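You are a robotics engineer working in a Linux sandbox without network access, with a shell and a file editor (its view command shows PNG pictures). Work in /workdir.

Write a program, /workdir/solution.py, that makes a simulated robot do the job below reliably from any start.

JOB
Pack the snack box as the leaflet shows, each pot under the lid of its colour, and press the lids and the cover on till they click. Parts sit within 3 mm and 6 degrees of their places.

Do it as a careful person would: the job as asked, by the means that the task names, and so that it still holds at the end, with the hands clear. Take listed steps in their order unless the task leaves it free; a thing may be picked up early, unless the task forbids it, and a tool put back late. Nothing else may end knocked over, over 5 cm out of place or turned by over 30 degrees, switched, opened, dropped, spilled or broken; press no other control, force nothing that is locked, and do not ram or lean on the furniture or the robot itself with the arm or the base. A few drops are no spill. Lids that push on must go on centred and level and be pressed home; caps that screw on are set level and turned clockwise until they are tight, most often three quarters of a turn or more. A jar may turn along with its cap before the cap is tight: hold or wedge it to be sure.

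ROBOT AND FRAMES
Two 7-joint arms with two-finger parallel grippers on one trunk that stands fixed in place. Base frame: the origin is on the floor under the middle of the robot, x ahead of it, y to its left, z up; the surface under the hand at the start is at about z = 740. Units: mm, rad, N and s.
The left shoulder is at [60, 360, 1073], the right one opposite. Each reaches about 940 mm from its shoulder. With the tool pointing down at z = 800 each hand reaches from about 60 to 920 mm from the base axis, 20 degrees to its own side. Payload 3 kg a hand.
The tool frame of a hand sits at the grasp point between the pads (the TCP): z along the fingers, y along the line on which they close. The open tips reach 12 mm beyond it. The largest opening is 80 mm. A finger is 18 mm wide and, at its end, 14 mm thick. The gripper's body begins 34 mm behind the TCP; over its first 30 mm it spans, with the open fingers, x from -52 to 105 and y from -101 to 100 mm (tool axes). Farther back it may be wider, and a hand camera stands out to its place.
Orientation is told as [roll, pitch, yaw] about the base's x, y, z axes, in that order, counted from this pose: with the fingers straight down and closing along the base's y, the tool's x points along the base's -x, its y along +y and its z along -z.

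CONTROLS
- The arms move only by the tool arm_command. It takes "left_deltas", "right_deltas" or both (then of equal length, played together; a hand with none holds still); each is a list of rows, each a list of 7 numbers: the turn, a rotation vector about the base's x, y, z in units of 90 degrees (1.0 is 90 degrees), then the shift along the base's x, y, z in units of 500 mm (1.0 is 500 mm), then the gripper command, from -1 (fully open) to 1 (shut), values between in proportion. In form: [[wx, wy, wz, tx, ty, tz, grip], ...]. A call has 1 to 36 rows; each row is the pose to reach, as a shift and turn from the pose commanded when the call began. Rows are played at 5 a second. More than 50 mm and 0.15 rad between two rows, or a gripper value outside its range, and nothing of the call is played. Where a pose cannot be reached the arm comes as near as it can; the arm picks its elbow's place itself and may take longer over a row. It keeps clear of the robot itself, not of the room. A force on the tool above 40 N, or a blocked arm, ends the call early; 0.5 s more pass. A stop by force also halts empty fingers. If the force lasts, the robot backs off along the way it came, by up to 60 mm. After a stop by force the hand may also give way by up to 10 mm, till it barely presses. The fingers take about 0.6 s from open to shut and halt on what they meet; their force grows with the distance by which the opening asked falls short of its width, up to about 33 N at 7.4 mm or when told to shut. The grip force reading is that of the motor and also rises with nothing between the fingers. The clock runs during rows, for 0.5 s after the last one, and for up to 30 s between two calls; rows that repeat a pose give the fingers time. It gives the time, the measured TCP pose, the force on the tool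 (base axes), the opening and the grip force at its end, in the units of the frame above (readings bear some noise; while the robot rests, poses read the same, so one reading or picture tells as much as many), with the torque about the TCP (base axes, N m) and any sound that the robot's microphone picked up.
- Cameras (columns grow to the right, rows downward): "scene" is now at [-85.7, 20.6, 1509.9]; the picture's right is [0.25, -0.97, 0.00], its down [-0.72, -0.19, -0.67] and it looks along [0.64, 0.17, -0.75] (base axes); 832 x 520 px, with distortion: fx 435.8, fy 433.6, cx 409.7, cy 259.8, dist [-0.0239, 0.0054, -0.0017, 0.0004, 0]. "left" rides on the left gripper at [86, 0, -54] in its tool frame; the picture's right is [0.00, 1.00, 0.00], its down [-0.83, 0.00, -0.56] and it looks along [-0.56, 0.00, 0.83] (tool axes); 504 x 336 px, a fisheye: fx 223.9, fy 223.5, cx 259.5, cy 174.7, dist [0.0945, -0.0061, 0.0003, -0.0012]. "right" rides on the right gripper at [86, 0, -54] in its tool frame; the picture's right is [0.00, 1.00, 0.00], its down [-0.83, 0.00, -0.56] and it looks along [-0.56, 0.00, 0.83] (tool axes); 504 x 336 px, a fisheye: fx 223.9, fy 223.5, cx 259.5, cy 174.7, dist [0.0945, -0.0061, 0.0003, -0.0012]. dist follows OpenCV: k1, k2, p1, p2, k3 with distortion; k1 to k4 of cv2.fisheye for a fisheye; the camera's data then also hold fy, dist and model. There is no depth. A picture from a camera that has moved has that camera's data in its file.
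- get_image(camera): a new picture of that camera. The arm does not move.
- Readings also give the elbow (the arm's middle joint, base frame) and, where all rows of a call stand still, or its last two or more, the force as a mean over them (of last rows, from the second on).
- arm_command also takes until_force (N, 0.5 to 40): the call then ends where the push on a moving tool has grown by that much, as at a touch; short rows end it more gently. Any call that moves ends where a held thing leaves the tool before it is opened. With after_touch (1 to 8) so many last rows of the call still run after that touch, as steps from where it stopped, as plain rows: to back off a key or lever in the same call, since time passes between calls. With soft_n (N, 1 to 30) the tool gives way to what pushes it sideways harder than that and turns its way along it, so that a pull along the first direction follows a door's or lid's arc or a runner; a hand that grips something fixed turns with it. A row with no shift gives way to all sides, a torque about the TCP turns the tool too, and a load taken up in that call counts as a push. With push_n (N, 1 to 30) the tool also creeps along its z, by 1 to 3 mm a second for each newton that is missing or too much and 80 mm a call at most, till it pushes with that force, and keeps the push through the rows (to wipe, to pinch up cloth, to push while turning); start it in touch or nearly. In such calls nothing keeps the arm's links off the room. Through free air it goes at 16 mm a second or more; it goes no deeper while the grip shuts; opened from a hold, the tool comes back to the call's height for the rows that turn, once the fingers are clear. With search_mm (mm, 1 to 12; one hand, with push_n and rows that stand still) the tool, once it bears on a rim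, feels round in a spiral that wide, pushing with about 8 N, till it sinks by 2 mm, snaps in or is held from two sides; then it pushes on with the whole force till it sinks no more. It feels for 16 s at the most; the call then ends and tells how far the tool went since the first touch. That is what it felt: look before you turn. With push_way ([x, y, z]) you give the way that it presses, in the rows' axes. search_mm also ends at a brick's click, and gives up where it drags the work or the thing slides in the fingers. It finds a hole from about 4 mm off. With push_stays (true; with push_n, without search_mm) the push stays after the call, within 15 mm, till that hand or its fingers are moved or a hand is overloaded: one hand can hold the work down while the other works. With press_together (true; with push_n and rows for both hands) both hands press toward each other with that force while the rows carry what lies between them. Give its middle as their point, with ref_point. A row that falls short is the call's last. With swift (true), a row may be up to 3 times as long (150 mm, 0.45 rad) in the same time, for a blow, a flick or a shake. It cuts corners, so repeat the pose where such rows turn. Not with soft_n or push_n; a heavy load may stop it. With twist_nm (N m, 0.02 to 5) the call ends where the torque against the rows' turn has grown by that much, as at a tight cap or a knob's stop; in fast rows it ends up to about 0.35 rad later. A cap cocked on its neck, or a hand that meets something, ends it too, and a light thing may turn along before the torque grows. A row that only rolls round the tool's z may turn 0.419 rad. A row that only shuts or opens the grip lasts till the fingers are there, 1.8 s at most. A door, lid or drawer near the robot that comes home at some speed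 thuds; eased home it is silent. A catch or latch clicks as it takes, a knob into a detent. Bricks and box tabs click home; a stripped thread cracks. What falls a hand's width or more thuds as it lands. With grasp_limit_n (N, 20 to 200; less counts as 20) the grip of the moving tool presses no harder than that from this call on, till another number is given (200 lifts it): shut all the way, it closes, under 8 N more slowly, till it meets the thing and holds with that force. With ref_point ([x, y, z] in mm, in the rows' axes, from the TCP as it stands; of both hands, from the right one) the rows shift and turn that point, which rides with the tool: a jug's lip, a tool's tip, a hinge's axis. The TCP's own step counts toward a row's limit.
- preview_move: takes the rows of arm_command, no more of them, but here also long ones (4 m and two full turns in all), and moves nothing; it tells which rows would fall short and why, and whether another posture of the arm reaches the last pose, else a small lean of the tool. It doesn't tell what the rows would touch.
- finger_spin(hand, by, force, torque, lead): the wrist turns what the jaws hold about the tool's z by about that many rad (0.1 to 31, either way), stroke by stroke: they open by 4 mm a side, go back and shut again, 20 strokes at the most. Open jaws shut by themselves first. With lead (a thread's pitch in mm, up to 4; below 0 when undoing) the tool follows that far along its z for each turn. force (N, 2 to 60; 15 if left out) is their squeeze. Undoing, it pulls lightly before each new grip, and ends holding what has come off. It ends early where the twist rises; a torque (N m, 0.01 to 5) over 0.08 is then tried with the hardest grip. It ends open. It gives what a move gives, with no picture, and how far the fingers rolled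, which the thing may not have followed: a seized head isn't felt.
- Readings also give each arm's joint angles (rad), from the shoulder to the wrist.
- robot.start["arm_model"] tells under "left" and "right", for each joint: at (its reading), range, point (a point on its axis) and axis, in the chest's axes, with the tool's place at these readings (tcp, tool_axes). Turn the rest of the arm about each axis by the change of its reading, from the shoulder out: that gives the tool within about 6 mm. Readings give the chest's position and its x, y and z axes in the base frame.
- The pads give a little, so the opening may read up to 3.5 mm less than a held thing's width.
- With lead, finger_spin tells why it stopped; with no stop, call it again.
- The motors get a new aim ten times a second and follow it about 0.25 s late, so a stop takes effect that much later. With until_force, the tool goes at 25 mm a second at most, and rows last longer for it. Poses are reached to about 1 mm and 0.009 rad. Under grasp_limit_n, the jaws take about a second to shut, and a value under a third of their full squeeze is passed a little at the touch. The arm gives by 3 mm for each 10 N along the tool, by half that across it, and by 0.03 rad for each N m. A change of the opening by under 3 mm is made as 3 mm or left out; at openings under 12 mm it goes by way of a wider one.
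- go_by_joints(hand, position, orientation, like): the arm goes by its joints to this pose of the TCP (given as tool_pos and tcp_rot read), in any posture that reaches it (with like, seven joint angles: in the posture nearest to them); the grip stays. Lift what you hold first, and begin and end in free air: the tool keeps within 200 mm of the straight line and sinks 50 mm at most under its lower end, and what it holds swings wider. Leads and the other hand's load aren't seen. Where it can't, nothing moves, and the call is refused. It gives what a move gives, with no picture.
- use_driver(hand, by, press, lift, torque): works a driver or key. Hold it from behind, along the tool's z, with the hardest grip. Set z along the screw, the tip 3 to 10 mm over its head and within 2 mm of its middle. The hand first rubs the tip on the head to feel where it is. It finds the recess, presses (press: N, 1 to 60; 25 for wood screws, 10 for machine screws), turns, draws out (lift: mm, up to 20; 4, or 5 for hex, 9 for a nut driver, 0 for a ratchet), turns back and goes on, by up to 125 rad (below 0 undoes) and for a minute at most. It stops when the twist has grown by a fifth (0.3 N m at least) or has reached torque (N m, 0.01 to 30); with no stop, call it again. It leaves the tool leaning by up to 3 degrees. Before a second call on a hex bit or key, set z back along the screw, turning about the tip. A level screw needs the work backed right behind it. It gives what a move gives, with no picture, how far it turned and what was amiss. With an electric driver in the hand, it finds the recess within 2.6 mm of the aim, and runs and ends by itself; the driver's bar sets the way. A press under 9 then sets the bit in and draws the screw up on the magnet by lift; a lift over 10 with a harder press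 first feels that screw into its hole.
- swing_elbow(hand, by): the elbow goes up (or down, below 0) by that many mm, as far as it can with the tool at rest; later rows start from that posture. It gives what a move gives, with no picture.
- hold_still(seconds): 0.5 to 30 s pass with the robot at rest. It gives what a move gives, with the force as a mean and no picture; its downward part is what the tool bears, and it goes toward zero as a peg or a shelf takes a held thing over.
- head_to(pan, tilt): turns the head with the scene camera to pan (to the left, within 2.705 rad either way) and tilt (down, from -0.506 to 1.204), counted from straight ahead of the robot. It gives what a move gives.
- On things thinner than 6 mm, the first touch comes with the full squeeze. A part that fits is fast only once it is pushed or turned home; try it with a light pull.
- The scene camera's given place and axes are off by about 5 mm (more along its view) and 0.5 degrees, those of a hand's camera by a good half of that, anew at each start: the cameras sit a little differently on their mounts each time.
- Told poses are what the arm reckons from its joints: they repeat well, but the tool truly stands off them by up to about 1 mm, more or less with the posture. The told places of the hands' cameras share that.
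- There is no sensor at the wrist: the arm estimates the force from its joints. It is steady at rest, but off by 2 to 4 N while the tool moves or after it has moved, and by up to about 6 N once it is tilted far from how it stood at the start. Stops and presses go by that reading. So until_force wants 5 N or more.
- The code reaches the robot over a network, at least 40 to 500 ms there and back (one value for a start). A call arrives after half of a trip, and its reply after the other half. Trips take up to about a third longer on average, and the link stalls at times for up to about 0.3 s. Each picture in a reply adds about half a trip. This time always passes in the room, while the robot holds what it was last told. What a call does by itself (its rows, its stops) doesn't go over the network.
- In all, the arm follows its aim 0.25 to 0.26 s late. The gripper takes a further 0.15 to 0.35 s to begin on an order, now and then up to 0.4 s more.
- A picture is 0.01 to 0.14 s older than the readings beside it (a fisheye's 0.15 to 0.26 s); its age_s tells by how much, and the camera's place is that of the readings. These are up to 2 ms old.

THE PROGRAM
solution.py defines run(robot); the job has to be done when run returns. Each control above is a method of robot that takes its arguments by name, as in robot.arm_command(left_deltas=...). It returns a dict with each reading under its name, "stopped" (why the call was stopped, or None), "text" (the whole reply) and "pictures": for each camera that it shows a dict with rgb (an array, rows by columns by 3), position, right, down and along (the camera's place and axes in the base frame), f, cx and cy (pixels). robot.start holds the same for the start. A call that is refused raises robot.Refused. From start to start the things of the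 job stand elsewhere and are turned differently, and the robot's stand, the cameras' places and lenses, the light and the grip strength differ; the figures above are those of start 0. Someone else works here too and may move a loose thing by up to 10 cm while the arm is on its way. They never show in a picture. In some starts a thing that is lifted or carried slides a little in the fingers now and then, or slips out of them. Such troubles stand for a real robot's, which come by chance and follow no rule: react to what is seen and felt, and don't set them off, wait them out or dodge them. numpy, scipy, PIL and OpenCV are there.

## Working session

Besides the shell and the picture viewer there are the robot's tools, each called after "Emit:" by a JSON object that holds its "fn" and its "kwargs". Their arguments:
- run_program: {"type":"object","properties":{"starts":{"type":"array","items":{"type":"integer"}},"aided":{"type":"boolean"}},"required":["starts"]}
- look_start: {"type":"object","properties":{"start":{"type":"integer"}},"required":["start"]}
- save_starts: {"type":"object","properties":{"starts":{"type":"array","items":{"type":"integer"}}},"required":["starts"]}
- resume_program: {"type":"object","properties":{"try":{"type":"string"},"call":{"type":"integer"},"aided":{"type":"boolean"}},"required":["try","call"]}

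Start 0 reads:
t: 0.0
left_tool_pos: [550.2, 314.9, 1008.6]
left_tcp_rot: [0.0, 0.0, 0.0]
left_contact_force: [0.0, 0.0, 0.0]
left_ft_torque: [0.0, 0.0, 0.0]
left_grip_width: 79.9
left_gripper_force: 0.1
left_joint angles: [0.035, -0.087, 0.056, 2.342, 0.005, 0.885, 0.087]
left_elbow: [115.0, 353.0, 1395.1]
right_tool_pos: [609.3, -208.9, 1007.1]
right_tcp_rot: [0.0, 0.0, 0.0]
right_contact_force: [0.0, 0.0, 0.0]
right_ft_torque: [0.0, 0.0, 0.0]
right_grip_width: 79.9
right_gripper_force: 0.1
right_joint angles: [0.19, 0.133, 0.08, 2.073, -0.012, 0.935, 0.278]
right_elbow: [180.1, -330.1, 1375.1]
chest position: [-0.2, -0.1, 1072.9]
chest axes: [[1.0, 0.0, 0.0], [0.0, 1.0, 0.0], [0.0, 0.0, 1.0]]
head pan, tilt: [0.257, 0.841]
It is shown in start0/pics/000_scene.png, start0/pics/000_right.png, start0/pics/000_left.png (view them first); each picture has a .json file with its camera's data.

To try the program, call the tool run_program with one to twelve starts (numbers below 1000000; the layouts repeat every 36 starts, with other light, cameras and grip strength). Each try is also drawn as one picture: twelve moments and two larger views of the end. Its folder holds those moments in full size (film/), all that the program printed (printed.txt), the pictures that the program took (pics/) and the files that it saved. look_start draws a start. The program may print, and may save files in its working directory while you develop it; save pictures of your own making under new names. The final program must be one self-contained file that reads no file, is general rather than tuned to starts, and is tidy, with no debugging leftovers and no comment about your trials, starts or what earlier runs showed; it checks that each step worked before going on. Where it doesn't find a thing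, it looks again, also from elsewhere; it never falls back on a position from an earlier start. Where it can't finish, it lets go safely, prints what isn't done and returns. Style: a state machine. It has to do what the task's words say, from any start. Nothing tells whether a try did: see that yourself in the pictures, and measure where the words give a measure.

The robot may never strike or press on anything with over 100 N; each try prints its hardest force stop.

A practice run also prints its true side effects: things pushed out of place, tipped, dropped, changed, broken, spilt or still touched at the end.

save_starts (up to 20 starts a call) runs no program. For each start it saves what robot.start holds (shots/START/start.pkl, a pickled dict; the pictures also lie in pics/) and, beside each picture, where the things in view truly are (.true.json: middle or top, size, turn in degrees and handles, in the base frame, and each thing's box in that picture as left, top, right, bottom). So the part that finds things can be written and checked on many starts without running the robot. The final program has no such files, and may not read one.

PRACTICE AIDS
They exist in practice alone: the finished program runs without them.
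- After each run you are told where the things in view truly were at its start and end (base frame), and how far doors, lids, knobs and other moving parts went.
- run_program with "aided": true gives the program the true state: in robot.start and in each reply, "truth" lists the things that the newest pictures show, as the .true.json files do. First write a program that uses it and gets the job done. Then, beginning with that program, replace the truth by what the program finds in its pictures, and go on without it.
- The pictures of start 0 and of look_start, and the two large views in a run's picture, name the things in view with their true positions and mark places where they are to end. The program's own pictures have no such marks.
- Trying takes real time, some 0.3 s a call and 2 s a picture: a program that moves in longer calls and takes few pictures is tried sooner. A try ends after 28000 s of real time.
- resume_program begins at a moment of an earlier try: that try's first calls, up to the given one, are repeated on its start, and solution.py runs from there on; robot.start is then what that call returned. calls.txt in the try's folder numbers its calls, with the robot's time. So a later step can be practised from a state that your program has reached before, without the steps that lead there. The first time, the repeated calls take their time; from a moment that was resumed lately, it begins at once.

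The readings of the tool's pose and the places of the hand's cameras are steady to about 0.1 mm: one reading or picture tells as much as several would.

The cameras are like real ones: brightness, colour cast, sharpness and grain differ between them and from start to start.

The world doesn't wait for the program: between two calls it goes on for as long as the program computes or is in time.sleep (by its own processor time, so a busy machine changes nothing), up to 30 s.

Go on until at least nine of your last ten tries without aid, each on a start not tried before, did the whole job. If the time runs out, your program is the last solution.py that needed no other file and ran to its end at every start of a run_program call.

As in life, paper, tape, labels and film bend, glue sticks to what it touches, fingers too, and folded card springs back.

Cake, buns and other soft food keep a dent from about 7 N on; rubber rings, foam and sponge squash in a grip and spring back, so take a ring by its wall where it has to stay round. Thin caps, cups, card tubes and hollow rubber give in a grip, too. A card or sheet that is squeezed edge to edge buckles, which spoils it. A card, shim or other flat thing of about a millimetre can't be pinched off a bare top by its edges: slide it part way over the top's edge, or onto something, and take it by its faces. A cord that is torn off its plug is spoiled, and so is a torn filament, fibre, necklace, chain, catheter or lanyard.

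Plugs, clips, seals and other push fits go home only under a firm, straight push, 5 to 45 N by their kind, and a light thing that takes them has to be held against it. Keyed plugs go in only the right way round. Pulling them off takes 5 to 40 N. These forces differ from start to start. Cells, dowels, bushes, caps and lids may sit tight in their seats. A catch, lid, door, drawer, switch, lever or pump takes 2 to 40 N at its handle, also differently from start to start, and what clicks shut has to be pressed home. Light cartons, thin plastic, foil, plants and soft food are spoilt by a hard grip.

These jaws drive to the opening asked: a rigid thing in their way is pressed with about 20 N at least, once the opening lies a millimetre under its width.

```bash
cd /workdir && ls -laR . | head -50 && for f in start0/pics/*.json; do echo $f; cat $f; echo; done; nproc; free -g; python3 -c "import cv2, scipy, numpy; print(cv2.__version__, scipy.__version__, numpy.__version__)"
```

```text
.:
total 16
drwxr-xr-x  4 agent agent 4096 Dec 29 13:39 .
drwxr-xr-x 22 root  root  4096 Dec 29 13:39 ..
drwxr-xr-x  2 agent agent 4096 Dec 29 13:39 pics
drwxr-xr-x  3 agent agent 4096 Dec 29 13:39 start0

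./pics:
total 8
drwxr-xr-x 2 agent agent 4096 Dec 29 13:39 .
drwxr-xr-x 4 agent agent 4096 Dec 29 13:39 ..

./start0:
total 12
drwxr-xr-x 3 agent agent 4096 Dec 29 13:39 .
drwxr-xr-x 4 agent agent 4096 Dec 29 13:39 ..
drwxr-xr-x 2 agent agent 4096 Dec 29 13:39 pics

./start0/pics:
total 1056
drwxr-xr-x 2 agent agent   4096 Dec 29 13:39 .
drwxr-xr-x 3 agent agent   4096 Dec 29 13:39 ..
-rw-r--r-- 1 agent agent    270 Jan  1  1970 000_left.json
-rw-r--r-- 1 agent agent 229418 Jan  1  1970 000_left.png
-rw-r--r-- 1 agent agent    271 Jan  1  1970 000_right.json
-rw-r--r-- 1 agent agent 248540 Jan  1  1970 000_right.png
-rw-r--r-- 1 agent agent    272 Jan  1  1970 000_scene.json
-rw-r--r-- 1 agent agent 576756 Jan  1  1970 000_scene.png
start0/pics/000_left.json
{"position": [464.3, 315.6, 1063.5], "right": [-0.0001, 1.0, 0.0006], "down": [0.8266, -0.0002, 0.5628], "along": [0.5628, 0.0006, -0.8266], "f": 223.9, "cx": 259.5, "cy": 174.7, "fy": 223.5, "dist": [0.0945, -0.0061, 0.0003, -0.0012], "model": "fisheye", "age_s": 0.24}
start0/pics/000_right.json
{"position": [523.8, -208.9, 1062.1], "right": [-0.0007, 1.0, 0.0004], "down": [0.8267, 0.0003, 0.5627], "along": [0.5627, 0.0007, -0.8267], "f": 223.9, "cx": 259.5, "cy": 174.7, "fy": 223.5, "dist": [0.0945, -0.0061, 0.0003, -0.0012], "model": "fisheye", "age_s": 0.194}
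start0/pics/000_scene.json
{"position": [-85.7, 20.6, 1509.9], "right": [0.2539, -0.9672, 0.0], "down": [-0.7216, -0.1894, -0.6659], "along": [0.6441, 0.169, -0.746], "f": 435.8, "cx": 409.7, "cy": 259.8, "fy": 433.6, "dist": [-0.0239, 0.0054, -0.0017, 0.0004, 0], "model": "radial", "age_s": 0.025}
2
               total        used        free      shared  buff/cache   available
Mem:               3           0           3           0           0           3
Swap:              0           0           0
4.12.0 1.16.1 2.3.5
```

View /workdir/start0/pics/000_scene.png

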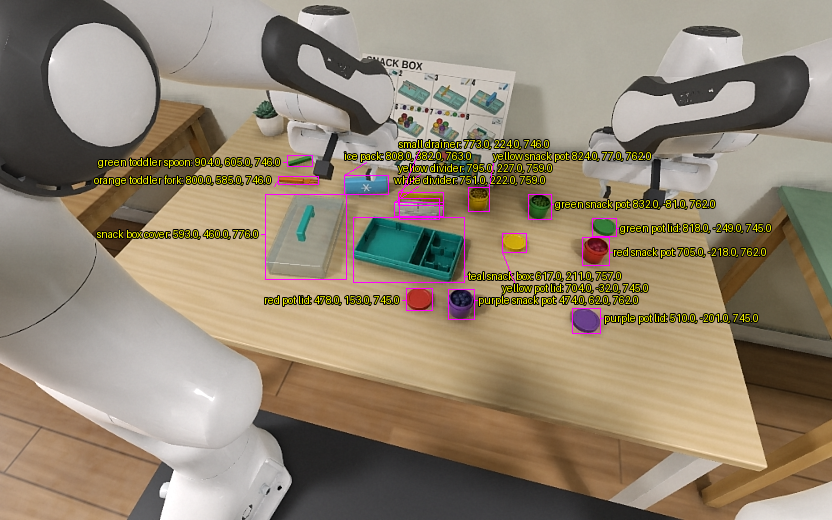

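View /workdir/start0/pics/000_right.png

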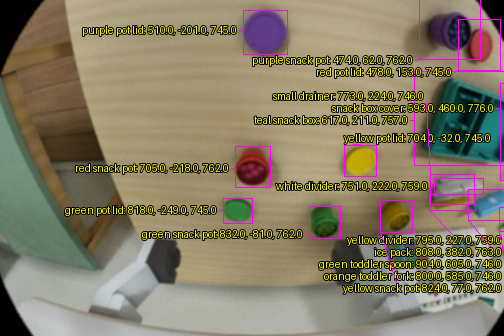

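View /workdir/start0/pics/000_left.png

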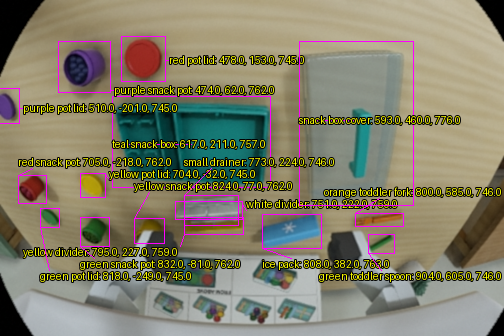

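Emit:
{"fn": "save_starts", "kwargs": {"starts": [0,1,2,3,4,5,6,7,8,9,10,11,12,13,14,15,16,17,18,19]}}

```text
shots/0: start.pkl, pics/000_scene.true.json, pics/000_right.true.json, pics/000_left.true.json
shots/1: start.pkl, pics/000_scene.true.json, pics/000_right.true.json, pics/000_left.true.json
shots/2: start.pkl, pics/000_scene.true.json, pics/000_right.true.json, pics/000_left.true.json
shots/3: start.pkl, pics/000_scene.true.json, pics/000_right.true.json, pics/000_left.true.json
shots/4: start.pkl, pics/000_scene.true.json, pics/000_right.true.json, pics/000_left.true.json
shots/5: start.pkl, pics/000_scene.true.json, pics/000_right.true.json, pics/000_left.true.json
shots/6: start.pkl, pics/000_scene.true.json, pics/000_right.true.json, pics/000_left.true.json
shots/7: start.pkl, pics/000_scene.true.json, pics/000_right.true.json, pics/000_left.true.json
shots/8: start.pkl, pics/000_scene.true.json, pics/000_right.true.json, pics/000_left.true.json
shots/9: start.pkl, pics/000_scene.true.json, pics/000_right.true.json, pics/000_left.true.json
shots/10: start.pkl, pics/000_scene.true.json, pics/000_right.true.json, pics/000_left.true.json
shots/11: start.pkl, pics/000_scene.true.json, pics/000_right.true.json, pics/000_left.true.json
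shots/12: start.pkl, pics/000_scene.true.json, pics/000_right.true.json, pics/000_left.true.json
shots/13: start.pkl, pics/000_scene.true.json, pics/000_right.true.json, pics/000_left.true.json
shots/14: start.pkl, pics/000_scene.true.json, pics/000_right.true.json, pics/000_left.true.json
shots/15: start.pkl, pics/000_scene.true.json, pics/000_right.true.json, pics/000_left.true.json
shots/16: start.pkl, pics/000_scene.true.json, pics/000_right.true.json, pics/000_left.true.json
shots/17: start.pkl, pics/000_scene.true.json, pics/000_right.true.json, pics/000_left.true.json
shots/18: start.pkl, pics/000_scene.true.json, pics/000_right.true.json, pics/000_left.true.json
shots/19: start.pkl, pics/000_scene.true.json, pics/000_right.true.json, pics/000_left.true.json
```

Emit:
{"fn": "save_starts", "kwargs": {"starts": [20,21,22,23,24,25,26,27,28,29,30,31,32,33,34,35]}}

```text
shots/20: start.pkl, pics/000_scene.true.json, pics/000_right.true.json, pics/000_left.true.json
shots/21: start.pkl, pics/000_scene.true.json, pics/000_right.true.json, pics/000_left.true.json
shots/22: start.pkl, pics/000_scene.true.json, pics/000_right.true.json, pics/000_left.true.json
shots/23: start.pkl, pics/000_scene.true.json, pics/000_right.true.json, pics/000_left.true.json
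shots/24: start.pkl, pics/000_scene.true.json, pics/000_right.true.json, pics/000_left.true.json
shots/25: start.pkl, pics/000_scene.true.json, pics/000_right.true.json, pics/000_left.true.json
shots/26: start.pkl, pics/000_scene.true.json, pics/000_right.true.json, pics/000_left.true.json
shots/27: start.pkl, pics/000_scene.true.json, pics/000_right.true.json, pics/000_left.true.json
shots/28: start.pkl, pics/000_scene.true.json, pics/000_right.true.json, pics/000_left.true.json
shots/29: start.pkl, pics/000_scene.true.json, pics/000_right.true.json, pics/000_left.true.json
shots/30: start.pkl, pics/000_scene.true.json, pics/000_right.true.json, pics/000_left.true.json
shots/31: start.pkl, pics/000_scene.true.json, pics/000_right.true.json, pics/000_left.true.json
shots/32: start.pkl, pics/000_scene.true.json, pics/000_right.true.json, pics/000_left.true.json
shots/33: start.pkl, pics/000_scene.true.json, pics/000_right.true.json, pics/000_left.true.json
shots/34: start.pkl, pics/000_scene.true.json, pics/000_right.true.json, pics/000_left.true.json
shots/35: start.pkl, pics/000_scene.true.json, pics/000_right.true.json, pics/000_left.true.json
```

```bash
cd /workdir && ls -R shots/0 && cat shots/0/pics/000_scene.true.json && python3 -c "
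import pickle
d=pickle.load(open('shots/0/start.pkl','rb'))
for k,v in d.items():
    if k=='pictures':
        for c,p in v.items():
            print(c,{a:(b if a!='rgb' else b.shape) for a,b in p.items()})
    else: print(k,':',v)
"
```

```text
shots/0:
pics
start.pkl

shots/0/pics:
000_left.json
000_left.png
000_left.true.json
000_right.json
000_right.png
000_right.true.json
000_scene.json
000_scene.png
000_scene.true.json
{"time_s": 0.0, "things": [{"name": "teal snack box", "centre": [617.0, 211.0, 757.0], "size": [241.0, 135.0, 35.0], "yaw": -94.0, "tilt": 0, "foot_top_z": [740.0, 775.0], "box": [353, 217, 464, 282]}, {"name": "white divider", "centre": [751.0, 222.0, 759.0], "size": [127.0, 4.0, 30.0], "yaw": -84.0, "tilt": 0, "foot_top_z": [744.0, 774.0], "box": [394, 202, 443, 216]}, {"name": "yellow divider", "centre": [795.0, 227.0, 759.0], "size": [119.0, 4.0, 30.0], "yaw": -84.0, "tilt": 0, "foot_top_z": [744.0, 774.0], "box": [398, 192, 443, 205]}, {"name": "ice pack", "centre": [808.0, 382.0, 763.0], "size": [22.0, 117.0, 46.0], "yaw": 19.0, "tilt": 0, "foot_top_z": [740.0, 786.0], "box": [344, 175, 388, 194]}, {"name": "green toddler spoon", "centre": [904.0, 605.0, 746.0], "size": [24.0, 113.0, 12.0], "yaw": -136.0, "tilt": 0, "foot_top_z": [740.0, 752.0], "box": [287, 155, 312, 166]}, {"name": "orange toddler fork", "centre": [800.0, 585.0, 746.0], "size": [22.0, 114.0, 12.0], "yaw": -173.0, "tilt": 0, "foot_top_z": [740.0, 752.0], "box": [278, 176, 318, 184]}, {"name": "red snack pot", "centre": [705.0, -218.0, 762.0], "size": [54.0, 54.0, 44.0], "yaw": 54.0, "tilt": 0, "foot_top_z": [740.0, 784.0], "box": [582, 237, 609, 265]}, {"name": "green snack pot", "centre": [832.0, -81.0, 762.0], "size": [54.0, 54.0, 44.0], "yaw": 99.0, "tilt": 0, "foot_top_z":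 [740.0, 784.0], "box": [528, 194, 551, 219]}, {"name": "yellow snack pot", "centre": [824.0, 77.0, 762.0], "size": [54.0, 54.0, 44.0], "yaw": 81.0, "tilt": 0, "foot_top_z": [740.0, 784.0], "box": [468, 187, 489, 211]}, {"name": "purple snack pot", "centre": [474.0, 62.0, 762.0], "size": [54.0, 54.0, 44.0], "yaw": -39.0, "tilt": 0, "foot_top_z": [740.0, 784.0], "box": [448, 289, 474, 319]}, {"name": "red pot lid", "centre": [478.0, 153.0, 745.0], "size": [56.0, 56.0, 10.0], "yaw": -178.0, "tilt": 0, "foot_top_z": [740.0, 750.0], "box": [406, 288, 432, 310]}, {"name": "green pot lid", "centre": [818.0, -249.0, 745.0], "size": [56.0, 56.0, 10.0], "yaw": -178.0, "tilt": 0, "foot_top_z": [740.0, 750.0], "box": [592, 218, 616, 236]}, {"name": "yellow pot lid", "centre": [704.0, -32.0, 745.0], "size": [56.0, 56.0, 10.0], "yaw": -115.0, "tilt": 0, "foot_top_z": [740.0, 750.0], "box": [502, 233, 526, 252]}, {"name": "purple pot lid", "centre": [510.0, -201.0, 745.0], "size": [56.0, 56.0, 10.0], "yaw": -136.0, "tilt": 0, "foot_top_z": [740.0, 750.0], "box": [572, 308, 600, 333]}, {"name": "snack box cover", "centre": [593.0, 460.0, 776.0], "size": [241.0, 135.0, 73.0], "yaw": -172.0, "tilt": 0, "foot_top_z": [740.0, 813.0], "box": [265, 194, 346, 279]}, {"name": "small drainer", "centre": [773.0, 224.0, 746.0], "size": [100.0, 70.0, 13.0], "yaw": -84.0, "tilt": 0, "foot_top_z": [740.0, 753.0], "box": [399, 198, 439, 219]}]}stopped : None
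text : t: 0.0
left_tool_pos: [550.2, 314.9, 1008.6]
left_tcp_rot: [0.0, 0.0, 0.0]
left_contact_force: [0.0, 0.0, 0.0]
left_ft_torque: [0.0, 0.0, 0.0]
left_grip_width: 79.9
left_gripper_force: 0.1
left_joint angles: [0.035, -0.087, 0.056, 2.342, 0.005, 0.885, 0.087]
left_elbow: [115.0, 353.0, 1395.1]
right_tool_pos: [609.3, -208.9, 1007.1]
right_tcp_rot: [0.0, 0.0, 0.0]
right_contact_force: [0.0, 0.0, 0.0]
right_ft_torque: [0.0, 0.0, 0.0]
right_grip_width: 79.9
right_gripper_force: 0.1
right_joint angles: [0.19, 0.133, 0.08, 2.073, -0.012, 0.935, 0.278]
right_elbow: [180.1, -330.1, 1375.1]
chest position: [-0.2, -0.1, 1072.9]
chest axes: [[1.0, 0.0, 0.0], [0.0, 1.0, 0.0], [0.0, 0.0, 1.0]]
head pan, tilt: [0.257, 0.841]
t : 0.0
left_tool_pos : [550.2, 314.9, 1008.6]
left_tcp_rot : [0.0, 0.0, 0.0]
left_contact_force : [0.0, 0.0, 0.0]
left_ft_torque : [0.0, 0.0, 0.0]
left_grip_width : 79.9
left_gripper_force : 0.1
left_joint angles : [0.035, -0.087, 0.056, 2.342, 0.005, 0.885, 0.087]
left_elbow : [115.0, 353.0, 1395.1]
right_tool_pos : [609.3, -208.9, 1007.1]
right_tcp_rot : [0.0, 0.0, 0.0]
right_contact_force : [0.0, 0.0, 0.0]
right_ft_torque : [0.0, 0.0, 0.0]
right_grip_width : 79.9
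right_gripper_force : 0.1
right_joint angles : [0.19, 0.133, 0.08, 2.073, -0.012, 0.935, 0.278]
right_elbow : [180.1, -330.1, 1375.1]
chest position : [-0.2, -0.1, 1072.9]
chest axes : [[1.0, 0.0, 0.0], [0.0, 1.0, 0.0], [0.0, 0.0, 1.0]]
head pan, tilt : [0.257, 0.841]
scene {'position': array([ -85.7,   20.6, 1509.9]), 'right': array([ 0.2539, -0.9672,  0.    ]), 'down': array([-0.7216, -0.1894, -0.6659]), 'along': array([ 0.6441,  0.169 , -0.746 ]), 'f': 435.8, 'cx': 409.7, 'cy': 259.8, 'fy': 433.6, 'dist': array([-0.0239,  0.0054, -0.0017,  0.0004,  0.    ]), 'model': 'radial', 'age_s': 0.025, 'rgb': (520, 832, 3)}
right {'position': array([ 523.8, -208.9, 1062.1]), 'right': array([-7.e-04,  1.e+00,  4.e-04]), 'down': array([8.267e-01, 3.000e-04, 5.627e-01]), 'along': array([ 5.627e-01,  7.000e-04, -8.267e-01]), 'f': 223.9, 'cx': 259.5, 'cy': 174.7, 'fy': 223.5, 'dist': array([ 0.0945, -0.0061,  0.0003, -0.0012]), 'model': 'fisheye', 'age_s': 0.194, 'rgb': (336, 504, 3)}
left {'position': array([ 464.3,  315.6, 1063.5]), 'right': array([-1.e-04,  1.e+00,  6.e-04]), 'down': array([ 8.266e-01, -2.000e-04,  5.628e-01]), 'along': array([ 5.628e-01,  6.000e-04, -8.266e-01]), 'f': 223.9, 'cx': 259.5, 'cy': 174.7, 'fy': 223.5, 'dist': array([ 0.0945, -0.0061,  0.0003, -0.0012]), 'model': 'fisheye', 'age_s': 0.24, 'rgb': (336, 504, 3)}
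arm_model : {'left': {'at': [0.03526, -0.08639, 0.05568, 2.34293, 0.00593, 0.88436, 0.08674], 'range': [[-2.86234, 2.86234], [-1.72788, 1.72788], [-2.86234, 2.86234], [0.10472, 3.03687], [-2.86234, 2.86234], [-0.57596, 3.12414], [-3.64774, 2.07694]], 'point': [[60.0, 360.0, 0.0], [60.0, 360.0, 0.0], [32.7, 361.0, 314.8], [114.6, 353.5, 321.9], [462.6, 322.6, 142.6], [462.6, 322.6, 142.6], [550.4, 315.0, 35.6]], 'axis': [[0.0, 0.0, -1.0], [0.0353, 0.9994, 0.0], [0.0862, -0.003, -0.9963], [0.0907, 0.9959, 0.0048], [-0.7709, 0.0671, 0.6334], [0.0869, 0.9962, 0.0002], [-0.0005, -0.0002, 1.0]], 'slides': [False, False, False, False, False, False, False], 'tcp': [550.4, 315.0, -64.4], 'tool_axes': [[-1.0, 0.0004, -0.0005], [0.0004, 1.0, 0.0002], [0.0005, 0.0002, -1.0]]}, 'right': {'at': [0.19024, 0.13299, 0.08029, 2.07275, -0.01309, 0.93567, 0.27733], 'range': [[-2.86234, 2.86234], [-1.72788, 1.72788], [-2.86234, 2.86234], [0.10472, 3.03687], [-2.86234, 2.86234], [-0.57596, 3.12414], [-3.64774, 2.07694]], 'point': [[60.0, -360.0, 0.0], [60.0, -360.0, 0.0], [101.2, -352.1, 313.2], [179.9, -330.2, 302.3], [524.7, -233.0, 141.1], [524.7, -233.0, 141.1], [609.4, -208.9, 34.1]], 'axis': [[0.0, 0.0, 1.0], [-0.189, 0.982, 0.0], [0.1303, 0.0251, 0.9912], [-0.2665, 0.9638, 0.0106], [0.7745, 0.2207, -0.5928], [-0.274, 0.9617, 0.0002], [0.0005, 0.0003, -1.0]], 'slides': [False, False, False, False, False, False, False], 'tcp': [609.4, -208.9, -65.9], 'tool_axes': [[-1.0, -0.0001, -0.0005], [-0.0001, 1.0, 0.0003], [0.0005, 0.0003, -1.0]]}}
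```

```bash
mkdir -p /workdir/v /workdir/dev && cd /workdir && python3 -c "
import cv2, numpy as np
ims=[cv2.imread(f'shots/{i}/pics/000_scene.png') for i in range(36)]
for k in range(0,36,6):
    m=np.vstack([np.hstack(ims[k+r*2:k+r*2+2]) for r in range(3)])
    cv2.imwrite(f'v/scenes{k}.png',m)
"
```

```text
(no output)
```

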